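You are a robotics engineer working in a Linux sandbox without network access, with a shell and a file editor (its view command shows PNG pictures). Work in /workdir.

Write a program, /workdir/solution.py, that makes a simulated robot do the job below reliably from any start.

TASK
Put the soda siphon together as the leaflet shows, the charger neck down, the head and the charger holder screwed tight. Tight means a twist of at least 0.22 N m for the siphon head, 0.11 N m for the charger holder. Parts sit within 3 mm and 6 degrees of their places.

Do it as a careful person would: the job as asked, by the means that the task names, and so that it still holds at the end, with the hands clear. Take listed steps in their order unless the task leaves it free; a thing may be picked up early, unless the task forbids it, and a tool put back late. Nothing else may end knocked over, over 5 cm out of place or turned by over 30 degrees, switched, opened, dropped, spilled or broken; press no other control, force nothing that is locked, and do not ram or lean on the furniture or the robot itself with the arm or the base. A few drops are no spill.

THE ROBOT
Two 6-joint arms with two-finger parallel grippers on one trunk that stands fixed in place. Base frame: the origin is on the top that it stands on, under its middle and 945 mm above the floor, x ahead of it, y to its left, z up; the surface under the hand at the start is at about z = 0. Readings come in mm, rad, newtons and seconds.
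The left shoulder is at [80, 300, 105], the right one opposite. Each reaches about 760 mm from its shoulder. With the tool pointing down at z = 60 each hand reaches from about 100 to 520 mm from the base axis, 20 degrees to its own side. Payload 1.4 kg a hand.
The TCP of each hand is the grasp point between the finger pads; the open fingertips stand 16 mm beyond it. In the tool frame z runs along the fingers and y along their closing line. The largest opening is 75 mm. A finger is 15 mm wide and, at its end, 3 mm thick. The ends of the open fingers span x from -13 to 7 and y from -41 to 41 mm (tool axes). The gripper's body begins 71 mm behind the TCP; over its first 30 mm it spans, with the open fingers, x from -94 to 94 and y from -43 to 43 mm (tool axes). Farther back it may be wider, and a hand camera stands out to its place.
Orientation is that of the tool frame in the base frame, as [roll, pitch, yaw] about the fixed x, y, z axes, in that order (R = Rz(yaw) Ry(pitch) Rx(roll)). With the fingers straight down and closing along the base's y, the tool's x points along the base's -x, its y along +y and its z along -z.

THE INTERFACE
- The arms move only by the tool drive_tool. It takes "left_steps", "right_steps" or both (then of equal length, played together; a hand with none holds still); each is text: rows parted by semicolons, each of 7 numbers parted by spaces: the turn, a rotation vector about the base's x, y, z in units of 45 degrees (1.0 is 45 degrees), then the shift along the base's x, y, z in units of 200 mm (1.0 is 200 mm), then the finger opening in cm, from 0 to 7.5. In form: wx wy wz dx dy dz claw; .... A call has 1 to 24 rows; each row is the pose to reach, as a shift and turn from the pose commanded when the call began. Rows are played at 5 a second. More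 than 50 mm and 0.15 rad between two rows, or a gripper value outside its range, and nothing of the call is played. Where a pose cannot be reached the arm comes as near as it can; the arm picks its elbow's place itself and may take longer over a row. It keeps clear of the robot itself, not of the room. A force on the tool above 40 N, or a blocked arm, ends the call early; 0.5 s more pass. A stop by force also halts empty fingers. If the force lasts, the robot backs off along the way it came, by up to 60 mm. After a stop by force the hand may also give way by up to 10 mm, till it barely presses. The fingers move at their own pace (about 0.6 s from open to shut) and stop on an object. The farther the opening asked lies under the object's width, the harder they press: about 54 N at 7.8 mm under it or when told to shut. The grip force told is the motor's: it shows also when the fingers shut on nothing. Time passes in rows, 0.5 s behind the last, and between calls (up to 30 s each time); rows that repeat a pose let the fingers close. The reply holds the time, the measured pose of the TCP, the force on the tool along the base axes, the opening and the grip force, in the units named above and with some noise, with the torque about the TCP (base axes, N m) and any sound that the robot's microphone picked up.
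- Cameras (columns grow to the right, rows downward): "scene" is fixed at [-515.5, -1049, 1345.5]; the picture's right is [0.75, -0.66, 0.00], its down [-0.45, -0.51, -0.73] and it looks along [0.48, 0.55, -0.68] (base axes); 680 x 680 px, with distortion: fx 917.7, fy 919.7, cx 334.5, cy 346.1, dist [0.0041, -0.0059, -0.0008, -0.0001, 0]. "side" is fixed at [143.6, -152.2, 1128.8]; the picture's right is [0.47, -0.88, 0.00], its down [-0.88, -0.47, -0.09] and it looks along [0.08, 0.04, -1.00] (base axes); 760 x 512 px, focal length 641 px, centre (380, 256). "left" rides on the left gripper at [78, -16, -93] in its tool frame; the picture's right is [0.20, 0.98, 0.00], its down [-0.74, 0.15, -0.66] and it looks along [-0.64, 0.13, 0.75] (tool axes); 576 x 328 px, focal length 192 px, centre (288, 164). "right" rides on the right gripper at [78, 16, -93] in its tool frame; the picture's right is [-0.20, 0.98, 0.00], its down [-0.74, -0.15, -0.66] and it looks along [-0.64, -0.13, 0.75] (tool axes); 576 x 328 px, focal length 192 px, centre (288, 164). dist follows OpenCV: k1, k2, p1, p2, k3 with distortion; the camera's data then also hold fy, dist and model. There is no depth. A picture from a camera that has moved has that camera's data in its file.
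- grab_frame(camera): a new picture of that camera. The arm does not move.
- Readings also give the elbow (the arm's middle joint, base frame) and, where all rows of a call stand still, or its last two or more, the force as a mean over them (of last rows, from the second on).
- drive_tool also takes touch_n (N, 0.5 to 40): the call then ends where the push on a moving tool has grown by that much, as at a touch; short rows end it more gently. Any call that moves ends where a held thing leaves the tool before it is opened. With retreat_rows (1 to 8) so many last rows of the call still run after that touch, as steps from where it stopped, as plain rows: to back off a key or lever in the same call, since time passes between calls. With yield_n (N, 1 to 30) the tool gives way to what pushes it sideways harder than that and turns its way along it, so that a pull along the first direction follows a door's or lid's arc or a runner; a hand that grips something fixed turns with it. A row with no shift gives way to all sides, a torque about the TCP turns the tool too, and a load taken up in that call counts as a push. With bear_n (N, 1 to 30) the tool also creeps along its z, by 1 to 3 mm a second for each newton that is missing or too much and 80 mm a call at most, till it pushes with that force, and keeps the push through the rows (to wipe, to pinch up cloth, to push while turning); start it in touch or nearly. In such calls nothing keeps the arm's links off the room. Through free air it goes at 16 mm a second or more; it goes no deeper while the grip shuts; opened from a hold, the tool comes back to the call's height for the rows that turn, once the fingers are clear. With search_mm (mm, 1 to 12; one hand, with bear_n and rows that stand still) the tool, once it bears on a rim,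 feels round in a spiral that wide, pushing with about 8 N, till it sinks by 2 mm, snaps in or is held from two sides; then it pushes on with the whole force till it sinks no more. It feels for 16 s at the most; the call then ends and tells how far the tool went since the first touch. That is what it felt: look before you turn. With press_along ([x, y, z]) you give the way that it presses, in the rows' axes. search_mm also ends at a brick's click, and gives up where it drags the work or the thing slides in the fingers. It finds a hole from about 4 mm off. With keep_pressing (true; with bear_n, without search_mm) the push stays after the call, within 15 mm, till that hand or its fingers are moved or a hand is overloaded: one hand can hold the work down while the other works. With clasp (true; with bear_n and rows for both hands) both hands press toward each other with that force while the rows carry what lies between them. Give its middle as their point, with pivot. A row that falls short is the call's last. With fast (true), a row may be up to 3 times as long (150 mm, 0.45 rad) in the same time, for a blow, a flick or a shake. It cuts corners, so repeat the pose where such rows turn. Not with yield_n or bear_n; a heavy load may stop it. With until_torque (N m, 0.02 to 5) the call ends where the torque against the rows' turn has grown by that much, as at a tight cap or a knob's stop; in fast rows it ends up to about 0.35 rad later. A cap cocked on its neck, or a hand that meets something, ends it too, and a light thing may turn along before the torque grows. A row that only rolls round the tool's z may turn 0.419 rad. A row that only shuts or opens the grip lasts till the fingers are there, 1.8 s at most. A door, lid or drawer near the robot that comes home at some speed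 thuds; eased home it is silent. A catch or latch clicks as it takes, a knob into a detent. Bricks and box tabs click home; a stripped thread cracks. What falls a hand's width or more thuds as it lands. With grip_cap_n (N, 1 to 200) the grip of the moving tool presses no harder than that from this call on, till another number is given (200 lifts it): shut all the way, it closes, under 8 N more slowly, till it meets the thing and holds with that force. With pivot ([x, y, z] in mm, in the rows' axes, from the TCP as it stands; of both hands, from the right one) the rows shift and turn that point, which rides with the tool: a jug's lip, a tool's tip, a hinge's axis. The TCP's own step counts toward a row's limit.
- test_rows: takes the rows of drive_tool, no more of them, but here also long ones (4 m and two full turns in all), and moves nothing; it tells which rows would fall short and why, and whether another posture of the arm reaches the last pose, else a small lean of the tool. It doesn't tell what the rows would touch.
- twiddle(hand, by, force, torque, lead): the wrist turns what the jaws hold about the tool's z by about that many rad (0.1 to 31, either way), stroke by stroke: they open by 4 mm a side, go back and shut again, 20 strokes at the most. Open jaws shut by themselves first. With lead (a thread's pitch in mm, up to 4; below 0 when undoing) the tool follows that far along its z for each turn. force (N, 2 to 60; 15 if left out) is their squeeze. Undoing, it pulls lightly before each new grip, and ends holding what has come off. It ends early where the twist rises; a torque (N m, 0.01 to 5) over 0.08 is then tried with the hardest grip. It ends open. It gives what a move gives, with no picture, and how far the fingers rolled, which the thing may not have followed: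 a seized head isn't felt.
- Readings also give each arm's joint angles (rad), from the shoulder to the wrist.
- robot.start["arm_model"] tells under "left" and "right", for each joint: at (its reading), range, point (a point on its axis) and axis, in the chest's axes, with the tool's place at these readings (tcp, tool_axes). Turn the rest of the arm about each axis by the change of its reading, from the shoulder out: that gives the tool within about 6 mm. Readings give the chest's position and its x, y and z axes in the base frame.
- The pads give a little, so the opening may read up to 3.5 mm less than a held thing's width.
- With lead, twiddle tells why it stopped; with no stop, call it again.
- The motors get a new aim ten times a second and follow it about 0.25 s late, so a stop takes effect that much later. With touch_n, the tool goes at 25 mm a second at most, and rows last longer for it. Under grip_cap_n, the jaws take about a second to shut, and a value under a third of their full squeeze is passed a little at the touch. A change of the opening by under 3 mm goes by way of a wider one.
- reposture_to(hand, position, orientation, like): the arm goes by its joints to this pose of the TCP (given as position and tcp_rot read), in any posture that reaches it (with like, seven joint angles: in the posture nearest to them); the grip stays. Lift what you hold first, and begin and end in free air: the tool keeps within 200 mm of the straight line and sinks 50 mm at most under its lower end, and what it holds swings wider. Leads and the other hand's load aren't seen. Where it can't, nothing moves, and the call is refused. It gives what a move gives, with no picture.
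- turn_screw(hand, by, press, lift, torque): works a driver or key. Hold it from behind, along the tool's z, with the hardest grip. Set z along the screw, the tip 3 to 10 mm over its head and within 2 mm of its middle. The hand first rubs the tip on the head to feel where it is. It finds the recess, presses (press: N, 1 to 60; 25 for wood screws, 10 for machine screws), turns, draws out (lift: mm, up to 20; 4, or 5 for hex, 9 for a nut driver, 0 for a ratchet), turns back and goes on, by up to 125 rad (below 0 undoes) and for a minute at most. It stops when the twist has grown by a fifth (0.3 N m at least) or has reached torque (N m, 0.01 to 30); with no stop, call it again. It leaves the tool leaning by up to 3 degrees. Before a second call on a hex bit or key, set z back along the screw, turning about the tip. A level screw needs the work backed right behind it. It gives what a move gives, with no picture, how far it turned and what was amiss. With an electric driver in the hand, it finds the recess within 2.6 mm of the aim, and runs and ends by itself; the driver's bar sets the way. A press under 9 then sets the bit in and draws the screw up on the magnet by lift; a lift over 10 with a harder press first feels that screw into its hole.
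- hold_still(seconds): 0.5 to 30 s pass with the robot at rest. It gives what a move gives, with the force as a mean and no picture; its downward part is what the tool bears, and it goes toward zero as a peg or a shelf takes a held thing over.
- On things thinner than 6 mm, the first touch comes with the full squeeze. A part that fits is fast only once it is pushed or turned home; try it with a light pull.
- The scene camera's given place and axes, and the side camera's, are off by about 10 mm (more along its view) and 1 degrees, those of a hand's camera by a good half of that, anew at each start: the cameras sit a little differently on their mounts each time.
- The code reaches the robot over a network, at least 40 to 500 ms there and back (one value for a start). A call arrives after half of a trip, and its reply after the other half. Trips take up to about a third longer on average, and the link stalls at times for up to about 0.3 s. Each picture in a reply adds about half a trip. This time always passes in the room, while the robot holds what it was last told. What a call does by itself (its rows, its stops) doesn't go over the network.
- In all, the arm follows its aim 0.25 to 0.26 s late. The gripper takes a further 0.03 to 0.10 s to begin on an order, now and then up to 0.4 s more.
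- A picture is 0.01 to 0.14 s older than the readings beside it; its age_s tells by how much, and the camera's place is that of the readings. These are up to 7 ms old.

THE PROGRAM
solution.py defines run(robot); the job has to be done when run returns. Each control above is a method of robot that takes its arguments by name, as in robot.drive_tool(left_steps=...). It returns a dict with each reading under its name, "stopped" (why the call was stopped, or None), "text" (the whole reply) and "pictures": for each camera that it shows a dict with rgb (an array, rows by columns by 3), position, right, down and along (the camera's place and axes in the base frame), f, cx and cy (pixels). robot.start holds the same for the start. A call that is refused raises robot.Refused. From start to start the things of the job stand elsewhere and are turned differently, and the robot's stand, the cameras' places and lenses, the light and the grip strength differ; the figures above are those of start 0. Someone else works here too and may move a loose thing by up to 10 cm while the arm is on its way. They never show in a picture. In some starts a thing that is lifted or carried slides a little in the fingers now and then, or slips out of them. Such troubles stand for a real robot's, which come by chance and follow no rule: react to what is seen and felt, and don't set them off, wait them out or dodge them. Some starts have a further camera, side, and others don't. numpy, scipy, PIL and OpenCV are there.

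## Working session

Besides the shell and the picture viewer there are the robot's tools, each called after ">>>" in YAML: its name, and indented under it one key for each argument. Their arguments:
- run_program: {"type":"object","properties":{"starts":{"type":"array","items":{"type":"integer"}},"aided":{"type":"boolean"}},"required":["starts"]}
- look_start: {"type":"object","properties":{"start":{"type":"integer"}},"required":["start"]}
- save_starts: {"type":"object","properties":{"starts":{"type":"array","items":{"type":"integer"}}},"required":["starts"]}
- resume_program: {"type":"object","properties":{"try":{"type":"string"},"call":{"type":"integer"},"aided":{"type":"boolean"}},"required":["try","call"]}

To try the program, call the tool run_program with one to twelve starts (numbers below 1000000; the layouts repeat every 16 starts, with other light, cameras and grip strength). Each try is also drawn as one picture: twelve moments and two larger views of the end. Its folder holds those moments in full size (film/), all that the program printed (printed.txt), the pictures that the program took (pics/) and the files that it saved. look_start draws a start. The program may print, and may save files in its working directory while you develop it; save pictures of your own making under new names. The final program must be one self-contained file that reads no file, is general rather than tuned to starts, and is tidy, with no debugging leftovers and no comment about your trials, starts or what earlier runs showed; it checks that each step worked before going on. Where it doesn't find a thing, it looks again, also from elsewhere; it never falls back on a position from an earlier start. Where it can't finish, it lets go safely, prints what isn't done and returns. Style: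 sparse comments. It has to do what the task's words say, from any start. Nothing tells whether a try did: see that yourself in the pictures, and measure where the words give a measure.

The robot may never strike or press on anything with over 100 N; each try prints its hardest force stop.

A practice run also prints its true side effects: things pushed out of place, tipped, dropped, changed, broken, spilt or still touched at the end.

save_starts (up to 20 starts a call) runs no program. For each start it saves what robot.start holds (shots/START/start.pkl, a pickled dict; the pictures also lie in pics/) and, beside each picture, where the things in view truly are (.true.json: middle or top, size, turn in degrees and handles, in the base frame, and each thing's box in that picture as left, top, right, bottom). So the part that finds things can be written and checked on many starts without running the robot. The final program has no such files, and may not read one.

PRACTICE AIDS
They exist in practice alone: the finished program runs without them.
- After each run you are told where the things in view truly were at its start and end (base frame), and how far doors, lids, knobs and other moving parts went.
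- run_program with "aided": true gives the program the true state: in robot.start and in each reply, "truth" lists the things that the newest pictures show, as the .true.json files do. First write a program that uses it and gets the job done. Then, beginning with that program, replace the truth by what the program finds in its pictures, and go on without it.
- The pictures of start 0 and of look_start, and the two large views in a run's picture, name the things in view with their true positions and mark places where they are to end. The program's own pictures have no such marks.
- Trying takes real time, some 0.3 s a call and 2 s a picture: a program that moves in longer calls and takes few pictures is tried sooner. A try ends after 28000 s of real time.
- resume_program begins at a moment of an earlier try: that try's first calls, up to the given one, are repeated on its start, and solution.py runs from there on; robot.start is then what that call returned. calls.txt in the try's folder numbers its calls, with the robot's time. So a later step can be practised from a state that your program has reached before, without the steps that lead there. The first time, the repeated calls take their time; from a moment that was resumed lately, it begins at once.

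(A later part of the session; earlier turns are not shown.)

```bash
cd /workdir && cat src/f_handle.py
```

```text
# ---------------------------------------------------------------- picking up and putting down

SPINS = np.arange(48) * 7.5 * DEG
GOOD, POOR = 0.6, 0.2
MIDDLE = np.array([280.0, 0, 0])
PAD = beads(beads((-50, 0, -45), (-9, 0, 12), 20), beads((10, 0, -45), (10, 0, 16), 20), 20).reshape(-1, 3)

Stance = namedtuple('Stance', 'merit R')
Move = namedtuple('Move', 'merit arm grip')


@dataclass(eq=False)
class Grip:
    """A part's pose in tool axes, its width there, the grip's force, and how much less good it is than others.

    A `low` grip is for a lying part. Only a `final` one leaves room to put the part on the bottle."""
    p: np.ndarray
    axis: np.ndarray
    width: float
    force: float
    cost: float = 0
    low: bool = False
    final: bool = True

    @classmethod
    def on(cls, shape, force, z, tilt, short=0, **rest):
        """At height z, the fingers `tilt` degrees off the part's axis and `short` of it."""
        axis = -np.array([np.sin(tilt * DEG), 0, np.cos(tilt * DEG)])
        width = 2 * shape.radius_at(min(z, shape.height - 3))
        return cls(short * unit(across(UP, axis)) - z * axis, axis, width, force, **rest)

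    @property
    def opening(self):
        return min(self.width + (16 if self.low else 28), FULL_OPEN)

    @property
    def z(self):
        return -self.p @ self.axis


def grips(shape, force, *places):
    return [Grip.on(shape, force, *place, cost=0.04 * i) for i, place in enumerate(places)]


def low_grips(shape, force, final, *others):
    """Grips at these heights of a lying part, but for those in which the pads would meet a wider piece of it."""
    (foot, axis), found = shape.lying(0.0), []
    for z in (final, *others):
        for tilt in (90, -90, 76, -76, 104, -104, 62, -62, 118, -118):
            slope = turn([0, np.sign(tilt) * np.arcsin(axis[2]), 0])
            down = slope @ unit(across(UP, Grip.on(shape, force, z, tilt).axis))
            short = max((FINGER @ down).max() + 1.5 - foot[2] - z * axis[2], 2)
            grip = Grip.on(shape, force, z, tilt, short, cost=0.1 + abs(abs(tilt) - 90) / 300, low=True,
                           final=z >= final and abs(tilt) <= 90)
            X = PAD + [0, grip.width / 2 + 1, 0] - grip.p
            if (norm(across(X, grip.axis)) > shape.radius_at(X @ grip.axis)).all():
                found.append(grip)
    return found


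GRIPS = {
    'bottle': grips(BOTTLE, 200, (183, 50, 5), (184, 35, 3), (180, 65, 5), (116, 90, 4), (124, 90, 4), (122, -90, 4)),
    'measuring sleeve': grips(SLEEVE, 15, (56, 35, 1), (56, 50, 2), (60, 42, 2), (55, 65, 4), (54, 78, 4), (54, 90, 4)),
    'riser tube': grips(RISER, 20, (165, 55, 1), (165, 65, 4), (165, 78, 6), (164, 90, 6)),
    'siphon head': grips(HEAD, 40, (67, 42, 4), (65.5, 55, 4.5), (68, 25, 2), (62, 75, 4), (59, 90, 2)),
    'charger': grips(CHARGER, 15, (53, 35), (52, 50), (50, 70, 7), (50, 90, 7)),
    'charger holder': grips(HOLDER, 30, (50, 55), (51, 40), (54, 25), (48, 70, 3), (45, 90, 3))}
LOW_GRIPS = {
    'bottle': low_grips(BOTTLE, 200, 120),
    'measuring sleeve': low_grips(SLEEVE, 15, 55, 28, 10),
    'riser tube': low_grips(RISER, 20, 165, 135, 100, 65),
    'siphon head': low_grips(HEAD, 40, 59, 63),
    'charger': low_grips(CHARGER, 15, 50, 26),
    'charger holder': low_grips(HOLDER, 30, 45, 28, 12)}


def onto(held, p, axis, R):
    """The tool pose nearest to the axes R that has what it holds at (p, axis)."""
    R = turn(swing(R @ held.axis, axis)) @ R
    return p - R @ held.p, R


def way_out(R):
    return unit(UP / 2 - R[..., 2])


def tip_height(p, R, opening):
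    return p[..., 2] + (R[..., 2, :] @ np.vstack(finger_corners(opening)).T).min(-1)


def top_merit(stances):
    return max(stance.merit for stance in stances.values())


def best_move(takes, puts):
    """The arm and grip that suit both ends of a move best."""
    moves = [Move(min(take.merit, puts[key].merit) + 0.05 * (take.merit + puts[key].merit) - key[1].cost, *key)
             for key, take in takes.items() if key in puts and min(take.merit, puts[key].merit) > 0]
    return max(moves, key=lambda move: move.merit, default=Move(-1, None, None))


class Handler(Finder):
    def __init__(self, robot):
        super().__init__(robot)
        self.setbacks = Counter()

    def stance(self, arm, grip, p, axis, lifts, touching):
        """The best tool axes for having a part at (p, axis), coming from behind and rising by `lifts`."""
        sideways = np.cross(UP, axis) if abs(axis[2]) < 0.9 else [0, 1, 0]
        R = turn(SPINS[:, None] * axis) @ basis(axis, sideways) @ basis(grip.axis, [0, 1, 0]).T
        tcp = p - R @ grip.p
        q, room = arm.solve(np.array([tcp + d * way_out(R) for d in (0, 30, 65)] + [tcp + h * UP for h in lifts]), R)
        room = room.min(0)
        ok = np.flatnonzero((room > 0.02) & (tip_height(tcp, R, grip.opening) > 0.5))
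        if not len(ok):
            return Stance(-1, None)
        gap, room = self.gaps(arm, q[:, ok], grip.opening, touching=touching).min((0, 2)), room[ok]
        merit = np.minimum(np.minimum((gap + 2) / 17, room / 0.15), 1)
        strain = 0.04 * np.abs(q[0, ok, 5]) + max(norm(p[:2] - ARM_BASE[:2] * [1, arm.side]) - 450, 0) / 900
        merit *= 1 + 0.005 * np.minimum(gap, 40) + 0.4 * np.minimum(room, 0.4) - strain
        return Stance(merit.max(), R[ok[merit.argmax()]])

    def stances(self, keys, p, axis, lifts, touching):
        return {(arm, grip): self.stance(arm, grip, p, axis, lifts, touching) for arm, grip in keys}

    def ways_to_hold(self, part):
        capped = part is self.bottle and part.shape.height > 205
        choice = GRIPS[part.name] + (LOW_GRIPS[part.name] if part.axis[2] < 0.5 else [])
        return [(arm, grip) for arm in self.arms for grip in choice if not (capped and grip.z > 150)]

    def on_bottle(self, part):
        if part is self.bottle or part.p is None or self.bottle.p is None:
            return False
        return norm(across(part.at(0) - self.bottle.p, UP)) < 25 and part.at(part.shape.height)[2] > 150

    def loose(self, part):
        return part is not self.bottle and part.p is not None and part.shown == WHOLE and not self.on_bottle(part)

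    def neighbours(self, part):
        return [other for other in self.parts
                if other is not part and self.loose(other) and norm(other.bounds()[0] - part.bounds()[0]) < 140]

    def lift(self, part):
        """How far a part has to rise to be free."""
        if self.on_bottle(part):
            return max(self.bottle.hull.height + 20 - part.at(0)[2], 1)
        return 40 + 0.7 * max(part.shown[0], 0)

    def takes(self, part, gone=()):
        touching = [part, *gone, self.bottle] if self.on_bottle(part) else [part, *gone]
        takes = self.stances(self.ways_to_hold(part), *part.pose(), [self.lift(part)], touching)
        return {key: Stance(merit * 0.6 ** self.setbacks[key], R) for key, (merit, R) in takes.items()}

    def approach(self, arm, part, grip, R):
        """Bring the open fingers round a part, looking on the way."""
        p, R = onto(grip, *part.pose(), R)
        q, room = arm.solve(p + np.outer([65, 55, 45], way_out(R)), R)
        self.travel(arm, q[np.minimum(room, 0.1).argmax()], grip.opening)
        self.unsettle(part, 4, 3 * DEG)
        for stage, back in enumerate((22, 0, 0, 0, 0, 0)):
            if not self.look(arm, part) and not self.look(arm, part):
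                part.lost = True
                raise Trouble(f'the {part.name} is not where it was')
            p, R = onto(grip, *part.pose(), R)
            if stage > 1 and norm((p - arm.pose()[0]) * [1, 1, 0.8]) < stage:
                return
            arm.grip, arm.way_out = grip, R.T @ way_out(R) * 50
            self.settle(arm, p + back * way_out(R), R, within=1.5 if back else 0.7)
            self.unsettle(part, 0.7, 0.5 * DEG)
        raise Trouble(f'the {arm.name} hand does not get round the {part.name}')

    def touch_down(self, arm):
        """Sink until the fingertips meet the counter, and learn their height from that."""
        (p, R), free = arm.pose(), np.clip(arm.force[2], 0, 3)
        for depth in (2, 4, 6, 8, 10):
            self.glide(arm, p - depth * UP, R, keep=1)
            if arm.force[2] > free + 2.5:
                miss = -tip_height(*arm.pose(), arm.width)
                self.belief.update(self.belief.twist(arm, p)[2:3], np.array([miss]), 2 * np.eye(1), 4)
                break
        self.ease(arm)

    def shut(self, arm, part):
        for _ in range(2):
            self.jaws(arm, 0, grip_cap_n=arm.grip.force)
            if abs(arm.width - arm.grip.width + 1.5) < 3:
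                return
        part.lost = True
        raise Trouble(f'the {arm.name} hand has not got the {part.name}')

    def pick(self, arm, part, grip, R):
        try:
            self.approach(arm, part, grip, R)
            if tip_height(*arm.pose(), arm.width) < 6 and part is not self.head:
                self.touch_down(arm)
            self.shut(arm, part)
        except Trouble:
            self.setbacks[arm, grip] += 1
            raise
        lift = self.lift(part)
        self.attach(arm, part)
        self.look(arm, part)
        p, R = arm.pose()
        self.glide(arm, p + lift * UP, R, step=10)
        if arm.pose()[0][2] < p[2] + lift - 6:
            self.glide(arm, p + lift * UP, R, step=10, keep=0.2)
        part.shown = WHOLE
        self.unsettle(part, 1, 2 * DEG)
        self.look(arm, part)

    def held(self, arm):
        return replace(arm.grip, p=arm.part.p, axis=arm.part.axis)

    def let_go(self, arm):
        part = self.detach(arm)
        self.withdraw(arm)
        return part

    def put_down(self, arm, p, axis):
        part = arm.part
        merit, R = self.stance(arm, self.held(arm), p + 8 * UP, axis, [27], [part])
        if merit <= 0:
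            raise Trouble(f'the {part.name} cannot be put down there')
        self.travel(arm, arm.reaching(*onto(part, p + 35 * UP, axis, R)))
        for height in (12, -3 * axis[2]):
            self.unsettle(part, 1.5, 2 * DEG)
            self.look(arm, part)
            self.settle(arm, *onto(part, p + height * UP, axis, arm.pose()[1]), within=1)
        self.let_go(arm)
        part.p, part.axis = np.r_[part.p[:2], p[2]], axis
        self.rest(part, 4)
        part.lost = not self.look(arm, part)
        if part.lost:
            raise Trouble(f'the {part.name} did not stay where it was put')

    def free_rests(self, part, spots):
        """Poses on the counter, clear of all else, that a part may be put down in, with what speaks against each."""
        rests = [(0 * UP, UP, 0)] if part not in (self.riser, self.charger) else []
        if part is not self.bottle:
            rests += [(*part.shape.lying(a), 0.3 if part is self.head else 0.05) for a in np.arange(8) * np.pi / 4]
        for spot in spots:
            for foot, axis, cost in rests:
                with suppose(part, p=spot + foot, axis=axis):
                    balls = part.balls()
                if min((solid.gap(balls[:, :3], hull=True) - balls[:, 3]).min() for solid in self.solids(part)) > 20:
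                    yield spot + foot, axis, cost

    def detour(self, part, takes, puts):
        """A move to a place on the counter from which the part is better to take: merit, move and pose."""
        spots = grid(np.arange(170, 400, 45.0), span(180, 45), [0])
        spots = spots[np.argsort(norm(spots - MIDDLE) + 0.3 * norm(spots - part.at(0)))]
        first_keys, second_keys = ([key for key in ends if ends[key].merit > 0] for ends in (takes, puts))
        best = -1, None, None
        for tried, (p, axis, cost) in enumerate(self.free_rests(part, spots) if second_keys else ()):
            first = best_move(takes, self.stances(first_keys, p, axis, [35], [part]))
            if first.merit - cost > best[0]:
                second = best_move(self.stances(second_keys, p, axis, [40], [part]), puts)
                merit = min(first.merit, max(second.merit, 0.3)) - cost
                best = max(best, (merit, first, (p, axis)), key=lambda b: b[0])
            if best[0] > 1 - 0.005 * tried:
                break
        return best

    def shoves(self, part):
        """Ways to push a part into the open with the shut fingertips: merit, arm, tool axes, start and end."""
        balls, middle = part.balls(), part.at(part.shape.height / 2)
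        X, radii = balls[:, :3] - middle, balls[:, 3]
        azimuth, tilt = grid(span(np.pi, 20 * DEG), np.array([0, 20, 40, 55]) * DEG).T
        R, height = slanted(level(azimuth), tilt), 0.75 * part.shape.height if part.axis[2] < -0.9 else 4
        p = across(middle - 16 * R[..., 2], UP) + np.outer(height - tip_height(0 * UP, R, 0), UP)
        for ahead in compass(16):
            back = (radii - X @ ahead)[np.abs(X @ np.cross(UP, ahead)) < radii + 8].max()
            slid = middle + X + np.linspace(0, back + 45, 5)[:, None, None] * ahead
            clear = np.array([(solid.gap(slid, hull=True) - radii).min(-1) for solid in self.solids(part)])
            if (clear < np.minimum(clear[:, :1], 8) - 3).any():
                continue
            gain = min(clear[:, -1].min(), 90) / 60 - max(norm(slid[-1].mean(0) - MIDDLE) - 130, 0) / 60
            start, end = p - (back + 12) * ahead, p + 45 * ahead
            stops = np.array([start + 70 * UP, start + 30 * UP, start, (start + end) / 2, end, end + 70 * UP])
            for arm in self.arms:
                q, room = arm.solve(stops, R)
                ok = np.flatnonzero(room.min(0) > 0.04)
                gap = np.r_[self.gaps(arm, q[:3, ok], 0), self.gaps(arm, q[3:, ok], 0, touching=[part])].min((0, 2))
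                merit = np.minimum(gap, 14) / 10 + 2 * np.minimum(room.min(0)[ok], 0.2) - 0.3 * tilt[ok] + gain
                yield from ((m, arm, R[i], start[i], end[i]) for m, i in zip(merit[gap > 2], ok[gap > 2]))

    def shove(self, part):
        """Push a part that is hard to get hold of out into the open; one that stands upside down falls over."""
        best = max(self.shoves(part), key=lambda shove: shove[0] + self.random.uniform(0, 0.2), default=None)
        if best is None:
            return False
        _, arm, R, start, end = best
        self.travel(arm, arm.reaching(start + 70 * UP, R), 0)
        part.lost = True
        try:
            self.settle(arm, start + 25 * UP, R, within=1.5)
            self.settle(arm, start, R, within=1.5)
            self.glide(arm, end, R, step=5)
            part.p = part.p + across(end - start, UP) / 2
        finally:
            self.nudge(arm, 70 * UP, step=18)
        self.park(arm)
        self.locate(part)
        return True

    def make_room(self, part):
        """Push a part that is hard to get hold of, or its neighbours, away. These may have been knocked elsewhere."""
        for other in self.neighbours(part):
            with suppress(Trouble):
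                self.locate(other)
        for _ in range(3):
            merit = top_merit(self.takes(part))
            if merit > POOR or not any(map(self.shove, [part] + self.neighbours(part) * bool(merit <= 0))):
                break

    def fetch(self, part, puts):
        """Pick a part up so that it can go to the stances `puts`; if need be, put it down elsewhere first."""
        if self.loose(part) and top_merit(self.takes(part)) <= POOR:
            self.make_room(part)
        for detours in range(3):
            takes = self.takes(part)
            move = best_move(takes, puts)
            if move.merit >= GOOD or detours == 2:
                break
            merit, first, pose = self.detour(part, takes, puts)
            if first is None or move.merit > max(merit - 0.4, 0):
                break
            self.pick(first.arm, part, first.grip, takes[first.arm, first.grip].R)
            self.put_down(first.arm, *pose)
            self.park(first.arm)
        if move.arm is None:
            part.lost = self.loose(part)
            raise Trouble(f'neither hand can take the {part.name} to its place')
        self.pick(move.arm, part, move.grip, takes[move.arm, move.grip].R)
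        return move.arm

    def set_aside(self, arm):
        part, held = arm.part, self.held(arm)
        if self.on_bottle(part):
            self.nudge(arm, self.lift(part) * UP, step=10)
        spots = grid(np.arange(130, 430, 40.0), span(400, 40), [0])
        spots = spots[np.argsort(norm(spots - part.at(0)) + self.random.uniform(0, 150, len(spots)))]
        for tried, (p, axis, _) in enumerate(self.free_rests(part, spots)):
            if self.stance(arm, held, p + 8 * UP, axis, [27], [part]).merit > max(1.1 - 0.005 * tried, 0.1):
                return self.put_down(arm, p, axis)
        raise Trouble(f'there is no place to put the {part.name} down')

    def empty_hands(self):
        """Put down on the counter what a hand still holds, and park both."""
        for arm in self.arms:
            if arm.part:
                with suppress(Trouble):
                    self.park(self.other(arm))
                self.set_aside(arm)
        self.park(*self.arms)
```

```bash
cd /workdir && cat src/g_job.py
```

```text
# ---------------------------------------------------------------- the siphon

@dataclass
class Thread:
    """Pitch, the twist aimed at, and where and how far off upright (degrees) the fingers turn the cap."""
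    pitch: float
    twist: float
    z: float
    tilts: tuple
    force: float


@dataclass
class Fit:
    """Heights of a part's lower end over the bottle's foot: at the mouth, on the way in, put in, and when home.

    From below `guided` it slides home by itself."""
    mouth: float
    stages: tuple
    rest: float
    home: float
    thread: Thread = None
    guided: float = 0


FITS = {
    'measuring sleeve': Fit(180, (170, 143), 130.3, 130.3, guided=153),
    'riser tube': Fit(189.3, (179, 140, 90, 42), 29, 29, guided=70),
    'siphon head': Fit(199, (186, 179, 172), 178, 172, Thread(2.0, 0.44, 63, (45, 55, 65), 40)),
    'charger': Fit(235.5, (225,), 217.5, 217.5),
    'charger holder': Fit(282, (270, 242, 234, 227), 230.8, 226.3, Thread(1.5, 0.36, 48, (50, 60, 70), 30))}
STEADYING = grips(BOTTLE, 40, (114, 90, 4), (122, 90, 4), (124, 95, 4))
LONGEST_STROKE, WIND_UP, FIRM_TWIST = 125 * DEG, 0.03 / DEG, 0.22

Arc = namedtuple('Arc', 'merit tilt start end')
Station = namedtuple('Station', 'merit arm grip R')


def stacked(heights):
    """Outline and hull of the bottle with these parts on it. The charger leans loosely, so it is in the hull only."""
    shape = hull = BOTTLE
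    for part, z in heights.items():
        shape, hull = shape if part.shape is CHARGER else shape.topped(part.shape, z), hull.topped(part.hull, z)
    return dict(shape=shape, hull=hull)


class Job(Handler):
    def __init__(self, robot):
        super().__init__(robot)
        self.fitted, self.to_do = {}, list(self.parts[1:])

    def stack(self, part, z):
        if z is None:
            self.fitted.pop(part, None)
        else:
            self.fitted[part], part.p, part.lost = z, None, False
        vars(self.bottle).update(stacked(self.fitted))

    # Where to work

    def seatings(self, part, keys=None, gone=()):
        fit = FITS[part.name]
        depth = fit.mouth - fit.stages[-1]
        keys = keys or [(arm, grip) for arm, grip in self.ways_to_hold(part) if grip.final]
        touching = [self.bottle, part, *gone] + [self.charger] * (part is self.holder)
        return self.stances(keys, self.bottle.at(fit.stages[-1]), self.bottle.axis, [depth / 2, depth + 25], touching)

    def arc(self, arm, part, gone=()):
        """The best slant and the azimuths between which a hand can turn a cap."""
        fit, best = FITS[part.name], Arc(-1, 0, 0, 0)
        p, opening = self.bottle.at(fit.home + fit.thread.z + 3), Grip.on(part.shape, 0, fit.thread.z, 0).opening
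        azimuths = span(np.pi, 4 * DEG) + bearing(p - ARM_BASE * [1, arm.side, 1])
        for tilt in np.array(fit.thread.tilts) * DEG:
            R = slanted(level(azimuths), tilt)
            q, room = arm.solve(np.array([p + 0 * way_out(R), p + 55 * way_out(R)]), R)
            ok = (room[0] > 0.08) & (room[1] > 0.02)
            ok[ok] = self.gaps(arm, q[:, ok], opening, touching=[self.bottle, part, *gone]).min((0, 2)) > 15
            for a, b in np.flatnonzero(np.diff(np.r_[0, ok, 0])).reshape(-1, 2):
                middle, swept = (azimuths[a] + azimuths[b - 1]) / 2, min(azimuths[b - 1] - azimuths[a], LONGEST_STROKE)
                merit = (swept - 30 * DEG) / (75 * DEG) - 0.2 * abs(tilt - 55 * DEG)
                best = max(best, Arc(merit, tilt, middle + swept / 2, middle - swept / 2))
        return best

    def station(self, part, gone=()):
        """The best way for one hand to steady the bottle while the other turns a cap."""
        best = Station(-1, None, None, None)
        for arm in self.arms:
            for grip in STEADYING:
                merit, R = self.stance(arm, grip, self.bottle.p, UP, [], [self.bottle, part, *gone])
                if merit - grip.cost > max(best.merit, 0):
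                    with arm.supposed_at(arm.reaching(*onto(grip, self.bottle.p, UP, R))):
                        merit = min(merit - grip.cost, self.arc(self.other(arm), part, gone).merit)
                    best = max(best, Station(merit, arm, grip, R), key=lambda station: station.merit)
        return best

    def transfer_merit(self, part, gone):
        """How well the bottle's place suits bringing a part onto it."""
        puts = self.seatings(part, gone=gone)
        if part.lost or top_merit(puts) <= 0:
            return top_merit(puts)
        takes = self.takes(part, gone)
        merit = max(best_move(takes, puts).merit, GOOD + 0.05 if part.shown == WHOLE else 0.3)
        with suppose(self.bottle, p=None):
            in_the_way = top_merit(takes) < GOOD and top_merit(self.takes(part, gone)) > max(top_merit(takes), 0) + 0.1
        return min(merit, top_merit(puts), top_merit(takes) if in_the_way else merit)

    def workability(self, foot, enough):
        """How well the steps still to do would go with the bottle there."""
        merit, heights = 2, dict(self.fitted)
        for i, part in enumerate(self.to_do):
            gone = self.to_do[:i]
            with suppose(self.bottle, p=foot, axis=UP, **stacked(heights)):
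                if FITS[part.name].thread:
                    merit = min(merit, self.station(part, gone).merit)
                if part not in self.fitted and merit > enough:
                    merit = min(merit, self.transfer_merit(part, gone))
            if merit <= enough:
                break
            heights[part] = FITS[part.name].home
        return merit

    def place_bottle(self):
        """Stand the bottle where both hands can work on it, unless they can where it is; tells whether it was moved."""
        bottle = self.bottle
        best = (self.workability(bottle.p, 0) if bottle.axis[2] > 0.9 else -1) + 0.15, None, None
        if best[0] > (0.35 if self.fitted else GOOD + 0.15):
            return False
        takes = self.takes(bottle)
        keys = [key for key in takes if takes[key].merit > 0]
        spots = grid(np.arange(210, 420, 25.0), span(175, 25), [0])
        spots = spots[np.argsort(norm(spots - [335, 0, 0]) + 0.35 * norm(spots - bottle.p))]
        for tried, (foot, _, _) in enumerate(self.free_rests(bottle, spots)):
            puts = self.stances(keys, foot, UP, [35], [bottle])
            merit = max(best_move(takes, puts).merit, GOOD - 0.1)
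            if merit > best[0]:
                best = max(best, (min(merit, self.workability(foot, best[0])), foot), key=lambda b: b[0])
            if best[0] > 1 - 0.008 * tried:
                break
        if best[1] is not None:
            arm = self.fetch(bottle, self.stances(self.ways_to_hold(bottle), best[1], UP, [35], [bottle]))
            self.put_down(arm, best[1], UP)
            self.park(arm)
        return best[1] is not None

    # Putting a part in

    def over(self, arm, height):
        """The tool pose that has the held part on the bottle's axis; the holder first seeks the charger's top."""
        p = self.bottle.at(height)
        if arm.part is self.holder:
            p = p + across(self.charger.at(CHARGER.height) - p, UP) * np.clip((height - 250) / 40, 0, 0.6)
        return onto(arm.part, p, self.bottle.axis, arm.pose()[1])

    def height(self, part):
        return (part.at(0) - self.bottle.p) @ self.bottle.axis

    def expect(self, part, z):
        part.p, part.axis, part.shown = self.bottle.at(z), self.bottle.axis, WHOLE
        if part is self.charger:
            self.belief.reset(part, 3, 6 * DEG, 10)
        else:
            self.belief.reset(part, np.array([2, 2, 5]), 2 * DEG, part.shape.height)

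    def watch(self, arm):
        """Both hands look at the held part and at what it goes onto; returns what neither sees."""
        part, bottle = arm.part, self.bottle
        self.unsettle(part, 0.3, 0.3 * DEG)
        self.unsettle(bottle, 0.3, 0)
        things = [bottle, part] + [self.charger] * bool(part is self.holder and self.height(part) > 275)
        seen = self.look(arm, part, bottle) + self.look(self.other(arm), *things)
        return [thing for thing in things if thing not in seen]

    def post(self, arm, earlier):
        """Send the free hand to look across the direction in which the held part's place is least sure."""
        part, fit, helper = arm.part, FITS[arm.part.name], self.other(arm)
        unsure = np.r_[np.linalg.eigh(self.belief.spread(part, self.bottle, part.at(0))[:2, :2])[1][:, 1], 0]
        p, R = self.over(arm, fit.stages[-1])
        swept = np.vstack([arm.q, arm.reaching(np.array([p, (p + arm.pose()[0]) / 2, p + 50 * way_out(R)]), R)])
        X, (foot, axis) = self.bottle.at(fit.mouth + 5), part.pose()
        with arm.supposed_at(swept), suppose(part, arm=None, p=foot, axis=axis):
            q = self.viewpoint(helper, X, [190, 220, 260], [5, 15, 30],
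                               lambda ray: ray[:, 2] - 4 * (ray @ unsure) ** 2 + unlike(ray, earlier), self.bottle)
        self.travel(helper, q, FULL_OPEN)
        earlier.append(helper.gaze(X))

    def centre(self, arm, height):
        """Line the held part up with the bottle at that height; tells how far off it may still be."""
        part = arm.part
        for _ in range(4):
            self.settle(arm, *self.over(arm, height), about=part.at(0))
            self.watch(arm)
            p, R = self.over(arm, height)
            foot, axis = part.pose()
            if norm(across(p + R @ part.p - foot, UP)) < 0.7 and norm(axis - self.bottle.axis) < 1.5 * DEG:
                break
        return np.sqrt(np.linalg.eigvalsh(self.belief.spread(part, self.bottle, part.at(0))[:2, :2])[1])

    def lower(self, arm):
        """Lower the held part stage by stage, lifting it off a rim that it catches on; tells whether it went in."""
        part, fit = arm.part, FITS[arm.part.name]
        for height in fit.stages:
            for attempt in range(3):
                if attempt:
                    self.centre(arm, self.height(part) + 4)
                self.glide(arm, *self.over(arm, height), step=8, about=part.at(0))
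                if self.height(part) < fit.guided:
                    return True
                self.watch(arm)
                if self.height(part) < max(height + 4, fit.rest + 3):
                    break
            else:
                return False
        return True

    def insert(self, arm):
        part, fit, rays = arm.part, FITS[arm.part.name], []
        held = self.held(arm)
        merit, R = self.seatings(part, [(arm, held)])[arm, held]
        if merit <= 0:
            self.setbacks[arm, arm.grip] += 1
            raise Trouble(f'the {part.name} has turned in the hand')
        self.travel(arm, arm.reaching(*onto(part, self.bottle.at(fit.mouth + 25), self.bottle.axis, R)))
        if part is self.holder:
            self.expect(self.charger, self.fitted[self.charger])
        self.unsettle(part, 2, 3 * DEG)
        self.look(arm, part, self.bottle)
        blind = 0
        for attempt in range(6):
            self.post(arm, rays)
            if unseen := self.watch(arm):
                blind += 1
                if blind == 3:
                    self.bottle.lost = self.bottle in unseen
                    raise Trouble(f'the {unseen[0].name} is not seen where it should be')
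            elif (self.centre(arm, fit.mouth + 5) < 1.2 or attempt) and self.lower(arm):
                self.let_go(arm)
                return
            if self.height(part) < fit.mouth + 2:
                self.nudge(arm, (fit.mouth + 6 - self.height(part)) * UP, step=10)
        raise Trouble(f'the {part.name} does not go in')

    def seated(self, part, z, posted=None, votes=1):
        """Whether views agree that a part sits on the bottle at height z. If it sits amiss, its pose is kept."""
        self.stack(part, None)
        X, rays, sightings = self.bottle.at((z + part.shape.height + 130) / 2), [], []
        while abs(votes) < 2 and len(rays) < 6:
            self.expect(part, z)
            arm = posted or self.arms[len(rays) % 2]
            if posted:
                self.look(self.other(arm), self.bottle, part)
            else:
                self.park(self.other(arm))
                q = self.viewpoint(arm, X, [200, 230, 260], [15, 25, 35],
                                   lambda ray: 2 * ray[:, 2] + unlike(ray, rays), part, self.bottle)
                self.travel(arm, q, FULL_OPEN)
            posted = None
            rays.append(arm.gaze(X))
            seen = self.look(arm, self.bottle, part)
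            off, lean = self.height(part) - z, norm(part.axis - self.bottle.axis)
            aside = norm(across(part.at(max(FITS[part.name].stages[0] - z, 0)) - self.bottle.p, self.bottle.axis))
            good = len(seen) == 2 and abs(off) < 3 and aside < 5.5 and lean < (20 if part is self.charger else 5) * DEG
            votes += 1 if good else -1
            if part in seen and off > -3:
                sightings.append(part.pose())
        if votes > 0:
            self.stack(part, z)
        else:
            part.lost = len(sightings) < max(2, len(rays) - 1)
            part.p, part.axis = np.mean(sightings or [part.pose()], 0)
        return votes > 0

    def check_top(self):
        """Make sure that the last part put in loosely is still there; if not, it has to be put in again."""
        for part, z in list(self.fitted.items())[-1:]:
            if not FITS[part.name].thread and not self.seated(part, z):
                self.to_do.insert(0, part)
                raise Trouble(f'the {part.name} has come off')

    def fit(self, part, again):
        rest = FITS[part.name].rest
        if again and (part.p is None or self.on_bottle(part)) and self.seated(part, rest, votes=0):
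            return
        self.park(*self.arms)
        if part.lost:
            self.locate(part)
        if (self.place_bottle() or again) and not self.on_bottle(part):
            self.check_top()
            self.park(*self.arms)
        arm = self.fetch(part, self.seatings(part))
        self.insert(arm)
        if not self.seated(part, rest, self.other(arm)):
            raise Trouble(f'the {part.name} does not sit right')

    # Screwing a cap on

    def ring(self, arm, part, arc, azimuths, press=0):
        p = self.bottle.at(self.fitted[part] + FITS[part.name].thread.z)
        return arm.reaching(p - np.multiply.outer(press, UP), slanted(level(np.array(azimuths)), arc.tilt))

    def stroke(self, arm, part, arc, angle, force):
        """Shut the jaws on the cap at the arc's start and turn it."""
        t = np.linspace(0, 1, int(angle / (7 * DEG)) + 2)
        q = self.ring(arm, part, arc, arc.start - angle * t, t * angle / (60 * DEG))
        self.play(arm, np.vstack([q[:1], q[:1], q]), openings=[arm.grip.opening] + [0] * (len(q) + 1), grip_cap_n=force)
        if arm.width < arm.grip.width - 5:
            raise Trouble(f'the fingers have slipped off the {part.name}')

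    def swing_back(self, arm, part, arc, angle):
        """Open the jaws, go back by the angle turned, and look again."""
        fit = FITS[part.name]
        self.stack(part, max(self.fitted[part] - angle / (2 * np.pi) * fit.thread.pitch, fit.home))
        q = self.ring(arm, part, arc, np.linspace(arc.start - angle, arc.start, int(angle / (16 * DEG)) + 2))
        path = np.vstack([arm.aim, q[1:], q[-1:]])
        self.play(arm, path, openings=[arm.grip.opening] * len(path), fast=True)
        self.belief.loosen(self.bottle, np.array([0.7, 0.7, 0]), 0.2 * DEG, 115)
        self.look(arm, self.bottle)

    def snug(self, arm, part, arc):
        """Turn on in small steps, with the hardest grip, until both arms feel the twist."""
        aim, steady, swept, strain = FITS[part.name].thread.twist, self.other(arm), 0, 0
        while swept < 7 * np.pi:
            self.stroke(arm, part, arc, 0, 200)
            angle, step = 0, 8 * DEG
            while angle + step <= arc.start - arc.end:
                azimuths = arc.start - angle - step * np.array([0.5, 1, 1, 1])
                self.play(arm, self.ring(arm, part, arc, azimuths, 1), keep=1)
                angle, twist = angle + step, (arm.torque[2] - steady.torque[2]) / 2
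                strain += step * max(twist - FIRM_TWIST, 0)
                if twist > aim or strain > 2.5 * DEG:
                    return
                step = np.clip((aim - twist) / WIND_UP, 3 * DEG, (10 if swept + angle < np.pi / 2 else 16) * DEG)
            swept += angle
            self.swing_back(arm, part, arc, angle)
        raise Trouble(f'the {part.name} does not get tight')

    def tighten(self, part):
        fit = FITS[part.name]
        self.charger.p = None if self.charger in self.fitted else self.charger.p
        self.park(*self.arms)
        self.place_bottle()
        merit, steady, grip, R = self.station(part)
        if merit <= 0:
            raise Trouble(f'the hands find no room to screw the {part.name} on')
        self.approach(steady, self.bottle, grip, R)
        self.shut(steady, self.bottle)
        self.belief.loosen(self.bottle, np.array([1.5, 1.5, 0]), 0.3 * DEG, 115)
        self.look(steady, self.bottle)
        arm = self.other(steady)
        arc = self.arc(arm, part)
        if arc.merit <= 0:
            raise Trouble(f'the {arm.name} hand has no room to turn the {part.name}')
        grip = Grip.on(self.bottle.shape, fit.thread.force, self.fitted[part] + fit.thread.z, arc.tilt / DEG)
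        self.approach(arm, self.bottle, grip, slanted(level(arc.start), arc.tilt))
        while (free := (self.fitted[part] - fit.home) / fit.thread.pitch * 2 * np.pi - 20 * DEG) > 5 * DEG:
            angle = free / np.ceil(free / (arc.start - arc.end))
            self.stroke(arm, part, arc, angle, grip.force)
            self.swing_back(arm, part, arc, angle)
        self.snug(arm, part, arc)
        self.withdraw(arm)
        self.withdraw(steady)
        self.belief.loosen(self.bottle, np.array([3, 3, 0]), 0.3 * DEG)
        if not self.seated(part, fit.home):
            if not part.lost and self.height(part) < fit.rest + 3:
                self.stack(part, np.clip(self.height(part) - 1, fit.home, fit.rest))
            raise Trouble(f'the {part.name} is not screwed home')

    # The whole job

    def mount(self, part, again):
        if self.leaflet.p is None:
            self.survey()
        self.empty_hands()
        if self.bottle.lost:
            self.locate(self.bottle)
        if part not in self.fitted:
            self.fit(part, again)
        if FITS[part.name].thread:
            self.tighten(part)

    def clear_away(self):
        for _ in range(3):
            with suppress(Trouble):
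                return self.empty_hands()
        for arm in self.arms:
            with suppress(Trouble):
                if arm.part:
                    self.let_go(arm)
                self.park(arm)

    def assemble(self):
        troubles = {part: Counter() for part in self.to_do}
        while self.to_do:
            part, met = self.to_do[0], troubles[self.to_do[0]]
            if met.total() >= 20 or max(met.values(), default=0) >= 8:
                print(f'Not done: {", ".join(part.name for part in self.to_do)}.')
                break
            try:
                self.mount(part, bool(met))
                print(f'The {self.to_do.pop(0).name} is in place.')
            except Trouble as trouble:
                met[str(trouble)] += 1
                print(f'Working on the {part.name}: {trouble}.')
        self.clear_away()


def run(robot):
    Job(robot).assemble()
```

```bash
cd /workdir && cat src/d_motion.py && cat k1.py k3.py
```

```text
# ---------------------------------------------------------------- moving about

ROW_SHIFT, ROW_TURN, MOST_ROWS, TRAVEL_ROWS = 36.0, 0.12, 24, 14
CEILING = 205.0


def strides(p, R):
    """Shift and turn between the poses that follow each other along the last pose axis."""
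    cos = (dot(R[..., 1:, :, :], R[..., :-1, :, :]).sum(-1) - 1) / 2
    return norm(np.diff(p, axis=-2)), np.arccos(np.clip(cos, -1, 1))


class Rig(World):
    def __init__(self, robot):
        super().__init__()
        self.robot, self.random = robot, np.random.default_rng(0)
        self.note(robot.start)
        for arm in self.arms:
            arm.command = arm.read

    def picture(self, arm):
        return self.robot.grab_frame(camera=arm.name)['pictures'][arm.name]

    def look(self, arm, *parts):
        """Take a picture by hand; returns those of the parts that are seen about where they should be."""
        view = self.hand_view(arm, self.picture(arm))
        return [part for part in parts if self.follow(arm, view, part)]

    def drive(self, arm, commands, openings, **options):
        """One call of the robot; tells whether all its rows were played."""
        (p0, R0), (p, R) = forward(arm.command, arm.side), forward(commands, arm.side)
        table = np.c_[rotvec(R @ R0.T) / (45 * DEG), (p - p0) / 200, np.array(openings) / 10]
        steps = '; '.join(' '.join(f'{x:.5f}' for x in row) for row in table)
        try:
            reply = self.robot.drive_tool(**{arm.name + '_steps': steps}, **options)
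        except self.robot.Refused as refusal:
            raise Trouble(f'a move of the {arm.name} arm was refused: {refusal}') from None
        self.note(reply)
        short = reply['stopped'] or 'out of reach' in reply['text']
        if reply['stopped']:
            arm.lead = np.zeros(6)
        arm.command = arm.read + arm.lead if short else commands[-1]
        for hand in self.arms:
            if hand.part and hand.opening == 0 and hand.width < hand.grip.width - 7:
                raise Trouble(f'the {self.lose(hand).name} slipped out of the {hand.name} hand')
        if reply['stopped']:
            raise Trouble(reply['stopped'])
        return not short

    def play(self, arm, path, keep=0.8, openings=None, most=MOST_ROWS, **options):
        """Drive through joint angles. The arm rests short of its aim; all but `keep` of that is made up later."""
        path = np.asarray(path) - arm.bias
        commands = np.clip(path + arm.lead, JOINT_LOW, JOINT_HIGH)
        openings = np.full(len(path), arm.opening) if openings is None else np.array(openings, float)
        arm.opening = openings[-1]
        calls = np.array_split(np.arange(len(path)), -(-len(path) // most))
        if all(self.drive(arm, commands[rows], openings[rows], **options) for rows in calls) and keep < 1:
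            arm.lead = arm.command - arm.read - keep * np.clip(path[-1] - arm.read, -DEG, DEG)

    def ease(self, arm):
        """Take the command back to where the arm is, so that it presses on nothing and nothing springs."""
        rows = min(int(np.abs(arm.command - arm.read).max() / (1.5 * DEG)) + 1, MOST_ROWS)
        arm.lead = np.zeros(6)
        self.drive(arm, beads(arm.command, arm.read, rows + 1)[1:], [arm.opening] * rows)

    def glide(self, arm, p, R=None, step=ROW_SHIFT, about=None, **options):
        """Go toward a pose as far as the arm reaches; the point `about` (else the TCP) goes straight."""
        p0, R0 = arm.pose()
        R = R0 if R is None else R
        lever = np.zeros(3) if about is None else R0.T @ (about - p0)
        w = rotvec(R @ R0.T)
        n = int(max((norm(p - p0) + norm(lever) * norm(w) / 2) / step, norm(w) / ROW_TURN)) + 1
        t = np.arange(1, n + 1)[:, None] / n
        Rs = turn(t * w) @ R0
        q, room = arm.solve((p0 + R0 @ lever) * (1 - t) + (p + R @ lever) * t - Rs @ lever, Rs)
        within = np.minimum.accumulate(room) > -0.12
        if within.any():
            self.play(arm, q[within], **options)

    def nudge(self, arm, shift, **options):
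        self.glide(arm, arm.pose()[0] + shift, **options)

    def jaws(self, arm, opening, **options):
        self.play(arm, [arm.aim] * 2, 1, [opening] * 2, **options)

    def settle(self, arm, p, R, about=None, within=0.35):
        """Glide to a pose and repeat that until the readings agree, or the hand meets something."""
        lever = np.zeros(3) if about is None else arm.pose()[1].T @ (about - arm.pose()[0])
        for _ in range(4):
            self.glide(arm, p, R, 8, about, keep=0.35)
            if arm.pressing:
                return self.ease(arm)
            at, turned = arm.pose()
            about = at + turned @ lever
            if norm((about - p - R @ lever) * [1, 1, 0.3]) < within:
                return

    def attach(self, arm, part):
        """The jaws have shut on a part and so centred it."""
        p, R = arm.pose()
        z = -arm.grip.p @ arm.grip.axis
        held, part.axis = R.T @ (part.at(z) - p) * [1, 0, 1], unit(R.T @ part.axis * [1, 0, 1])
        part.p, part.arm, arm.part = held - z * part.axis, arm, part
        self.belief.reset(part, np.array([1.5, 0.5, 1.5]), np.array([1, 2, 1]) * DEG, z)

    def detach(self, arm):
        part = arm.part
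        part.p, part.axis = part.pose()
        part.arm = arm.part = None
        self.belief.reset(part, 4, 3 * DEG, part.shape.height / 2)
        return part

    def lose(self, arm):
        """What a hand held has fallen: onto the bottle if it was over it, else onto the counter."""
        part, arm.lead = self.detach(arm), np.zeros(6)
        over = part is not self.bottle and norm(across(part.p - self.bottle.p, UP)) < 25
        part.p, part.lost = np.r_[part.p[:2], min(part.p[2], self.bottle.hull.height - 25) * over], True
        return part

    def gaps(self, arm, q, opening=None, load=None, touching=()):
        """For each pose and each ball of the arm, the distance to the nearest thing.

        The hand may meet what is in `touching`, and its fingers may then come down to the counter."""
        X, radii = arm_balls(q, arm.side, arm.width if opening is None else opening, load)
        floor = X[..., 2] - 4
        floor[..., BODY_BALLS:] += 26 if touching else 14
        gap = np.minimum(ball_gap(X, np.vstack([self.other(arm).balls(), MAST])), floor)
        gap = np.minimum(gap, np.minimum(670 - X[..., 0], 720 - np.abs(X[..., 1])))
        for solid in self.solids(arm.part):
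            middle, size = solid.bounds()
            near = norm(X - middle) - radii < size + 70
            near[..., :UPPER_BALLS] &= solid is not self.stands[arm is self.right]
            near[..., LINK_BALLS:] &= solid not in touching
            gap[near] = np.minimum(gap[near], solid.gap(X[near], hull=True))
        own = norm(X[..., LINK_BALLS:, None, :] - X[..., None, :UPPER_BALLS:2, :]).min(-1) - 46
        gap[..., LINK_BALLS:] = np.minimum(gap[..., LINK_BALLS:], own)
        return gap - radii

    def way(self, arm, goal, attempt):
        """Joint angles of a short way that keeps well clear and high; the bottle goes upright and low."""
        load, start, heavy = arm.part.balls() if arm.part else None, arm.q, arm.part is self.bottle
        ends, end_gaps = arm_balls(np.array([start, goal]), arm.side, arm.width, load)[0], self.gaps(
            arm, np.array([start, goal]), load=load)

        def through(vias, n):
            stops = np.concatenate([[[start]] * len(vias), vias, [[goal]] * len(vias)], 1)
            t = np.sin(np.arange(n)[:, None] / n * np.pi / 2) ** 2
            legs = stops[:, :-1, None] * (1 - t) + stops[:, 1:, None] * t
            q = np.concatenate([legs.reshape(len(vias), -1, 6), stops[:, -1:]], 1)
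            p, R = forward(q, arm.side)
            if heavy:
                R = turn(swing(R @ arm.part.axis, UP)) @ R
            exact, room = arm.solve(p, R)
            return exact if heavy else q, p, R, room

        def spare(q, wanted):
            """The gap beyond the wanted one, of which less is asked near a tight start or goal."""
            away = norm(arm_balls(q, arm.side, arm.width, load)[0][..., None, :, :] - ends)
            need = np.minimum(wanted, (end_gaps - 3 + wanted / 80 * away).min(-2))
            return (self.gaps(arm, q, load=load) - need).min(-1)

        def cost(vias):
            q, p, R, room = through(vias, 8)
            shift, swung = strides(p, R)
            lowest = p[..., 2] + (-20 if load is None else np.minimum(R[..., 2, :] @ arm.part.p, -20))
            price = 1 + (np.abs(lowest - 35) if heavy else np.maximum(CEILING - lowest, 0)) / 40
            price += 50 * (room < 0.02) + 1000 * np.maximum(-room, 0) + (np.minimum(spare(q, 40), 0) / -9) ** 3
            return ((shift + 120 * swung) * (price[:, 1:] + price[:, :-1])).sum(1)

        size, (feet, turned) = min(np.abs(goal - start).max(), 0.5), forward(np.array([start, goal]), arm.side)
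        best = arm.reaching(feet + 30 * attempt * UP, turned) if attempt % 2 else beads(start, goal, 4)[1:3]
        for spread in np.geomspace(0.5 * size + 0.2 * attempt, 0.08 * size + 0.01, 5 + 4 * attempt):
            noise = spread * self.random.normal(size=(32, 1, 6)) + spread * self.random.normal(size=(32, 2, 6)) / 2
            vias = np.clip(best + noise * (np.arange(32) > 0)[:, None, None], JOINT_LOW, JOINT_HIGH)
            best = vias[cost(vias).argmin()]
        q, p, R, room = (x[0] for x in through(best[None], 80))
        if spare(q, 14 - 1.5 * attempt).min() < 0 or room.min() < min(0, room[0], room[-1]) - 0.03:
            return None
        shift, swung = strides(p, R)
        along = np.r_[0, np.cumsum(np.maximum(shift / ROW_SHIFT, swung / ROW_TURN) * (2 if heavy else 1))]
        marks = np.linspace(0, along[-1], int(along[-1]) + 2)[1:]
        return np.stack([np.interp(marks, along, angle) for angle in q.T], 1)

    def route(self, arm, goal):
        """Each attempt asks for less room; the later ones pass where the head's lever only might be."""
        for attempt in range(6):
            with suppose(self.head, hull=HEAD if attempt > 2 else HEAD_WITH_LEVER):
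                if (path := self.way(arm, goal, attempt)) is not None:
                    return path
        raise Trouble(f'no clear way for the {arm.name} arm')

    def travel(self, arm, goal, opening=None):
        if opening is not None:
            arm.opening = opening
        if np.abs(goal - arm.q).max() < 3 * DEG and (arm.part or abs(arm.opening - arm.width) < 3):
            return
        for allowed in (30, 30, 45):
            with suppose(arm, width=max(arm.width, arm.opening)):
                path = self.route(arm, goal)
            self.play(arm, path, most=TRAVEL_ROWS)
            if norm(forward(goal, arm.side)[0] - arm.pose()[0]) < allowed:
                return
        raise Trouble(f'the {arm.name} arm does not get through')

    def viewpoint(self, arm, X, reaches, dips, merit, *targets):
        """Joint angles from which the hand's camera has X in plain view; `merit` rates the line of sight."""
        azimuth, reach, dip, off = grid(span(np.pi, 10 * DEG), reaches, np.array(dips) * DEG, [0, 9 * DEG, 18 * DEG]).T
        ray = level(azimuth) * np.cos(dip)[:, None] - UP * np.sin(dip)[:, None]
        eye, R = X - ray * reach[:, None], slanted(level(azimuth), 49 * DEG - dip + off)
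        q, room = arm.solve(eye - R @ arm.eye, R)
        ok = np.flatnonzero(room > 0.06)
        gap = self.gaps(arm, q[ok], FULL_OPEN).min(-1)
        ok, gap = ok[gap > 15], gap[gap > 15]
        if not len(ok):
            raise Trouble(f'the {arm.name} hand finds no place to look from')
        blockers = np.vstack([self.other(arm).balls(), MAST]), self.blockers(*targets)
        seen = sum(in_sight(eye[ok], X + dz * UP + 0 * eye[ok], *blockers) for dz in (-12, 0, 12))
        score = seen - (np.maximum(45 - gap, 0) / 20) ** 2 - reach[ok] / 100 - 0.1 * norm(q[ok] - arm.q) - off[ok]
        return q[ok[(score + 2 * np.minimum(room[ok], 0.2) + merit(ray[ok])).argmax()]]

    def rise(self, arm):
        p, R = arm.pose()
        self.glide(arm, np.r_[p[:2], max(p[2], 215)], slanted(unit(across(-R[:, 0], UP)), 25 * DEG))

    def withdraw(self, arm):
        """Open the jaws and take the fingers away from what they are round."""
        if arm.way_out is not None:
            if arm.opening == 0:
                with suppress(Trouble):
                    self.ease(arm)
            for _ in range(2):
                if arm.opening < arm.grip.opening or arm.width < arm.grip.opening - 5:
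                    with suppress(Trouble):
                        self.jaws(arm, arm.grip.opening)
            way_out, arm.way_out = arm.way_out, None
            self.nudge(arm, arm.pose()[1] @ way_out, step=18)

    def parked(self, arm):
        return arm.reaching(np.array([280.0, 330 * arm.side, 300]), slanted(level(0.0), 45 * DEG))

    def park(self, *arms):
        for arm in arms:
            self.withdraw(arm)
        for arm in arms[:-1]:
            with suppress(Trouble):
                self.travel(arm, self.parked(arm), FULL_OPEN)
        for arm in arms[::-1]:
            self.travel(arm, self.parked(arm), FULL_OPEN)


from mc import *
w=world(6)
for p in w.parts[1:3]: w.stack(p,FITS[p.name].home); w.to_do.pop(0)
part=w.head
for mid in ([123.,-285,0],[112.,-286,0]):
    foot,part.axis=part.shape.lying(154*DEG); part.p=foot+mid; print(part.p,part.axis)
    for zs in ((59,63),(59,10),(59,16),(59,22)):
        LOW_GRIPS['siphon head']=low_grips(HEAD,40,*zs)
        T=w.takes(part); print(zs,len(LOW_GRIPS['siphon head']),[(a.name,round(g.z),round(np.arctan2(-g.axis[0],-g.axis[2])/DEG),round(s.merit,2)) for (a,g),s in T.items() if s.merit>-0.9])
    print(len(list(w.shoves(part))))
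    with suppose(part,hull=HEAD): print('no lever',len(list(w.shoves(part))))
from mc import *
def case(o):
    N,k,p,axis,near,best=o; w=world(N); part=w.parts[k]
    for q in w.parts[1:k]: w.stack(q,FITS[q.name].home); w.to_do.pop(0)
    part.p,part.axis,part.shown=p,axis,WHOLE; w.bottle.p=np.array([-900.,0,0]); return w,part
def solve(w,part,log):
    for k in range(5):
        m=top_merit(w.takes(part))
        if m>POOR: return True
        if k==4: break
        b=max(w.shoves(part),key=lambda s:s[0],default=None)
        if b is None: break
        _,arm,R,s,e=b; a=unit(across(e-s,UP)); mid=part.at(part.shape.height/2); tip=e+16*R[:,2]
        ext=max((-(part.p+z*part.axis-mid)@a+part.shape.radius_at(z)*norm(across(a,part.axis))) for z in (1,part.shape.height-1))
        mv=max((tip-mid)@a+ext,0); part.p=part.p+a*mv; log.append(f'{arm.name[0]}{bearing(a)/DEG:.0f}:{mv:.0f}')
    return m>0
if __name__=='__main__':
    out,tot=pickle.load(open(f'k2_{sys.argv[1]}.pkl','rb')); bad=Counter(); t=time.time(); F=[]
    for o in out:
        w,part=case(o); log=[]; mid=part.at(part.shape.height/2)
        if not solve(w,part,log): bad[o[4]]+=1; F.append(o); print(o[0],part.name[-6:],mid[:2],'az%.0f'%(bearing(o[3])/DEG),o[4],*log,end=' | ')
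    print('\n',sum(tot.values()),len(out),bad,sum(bad.values()),'%.0fs'%(time.time()-t))
```

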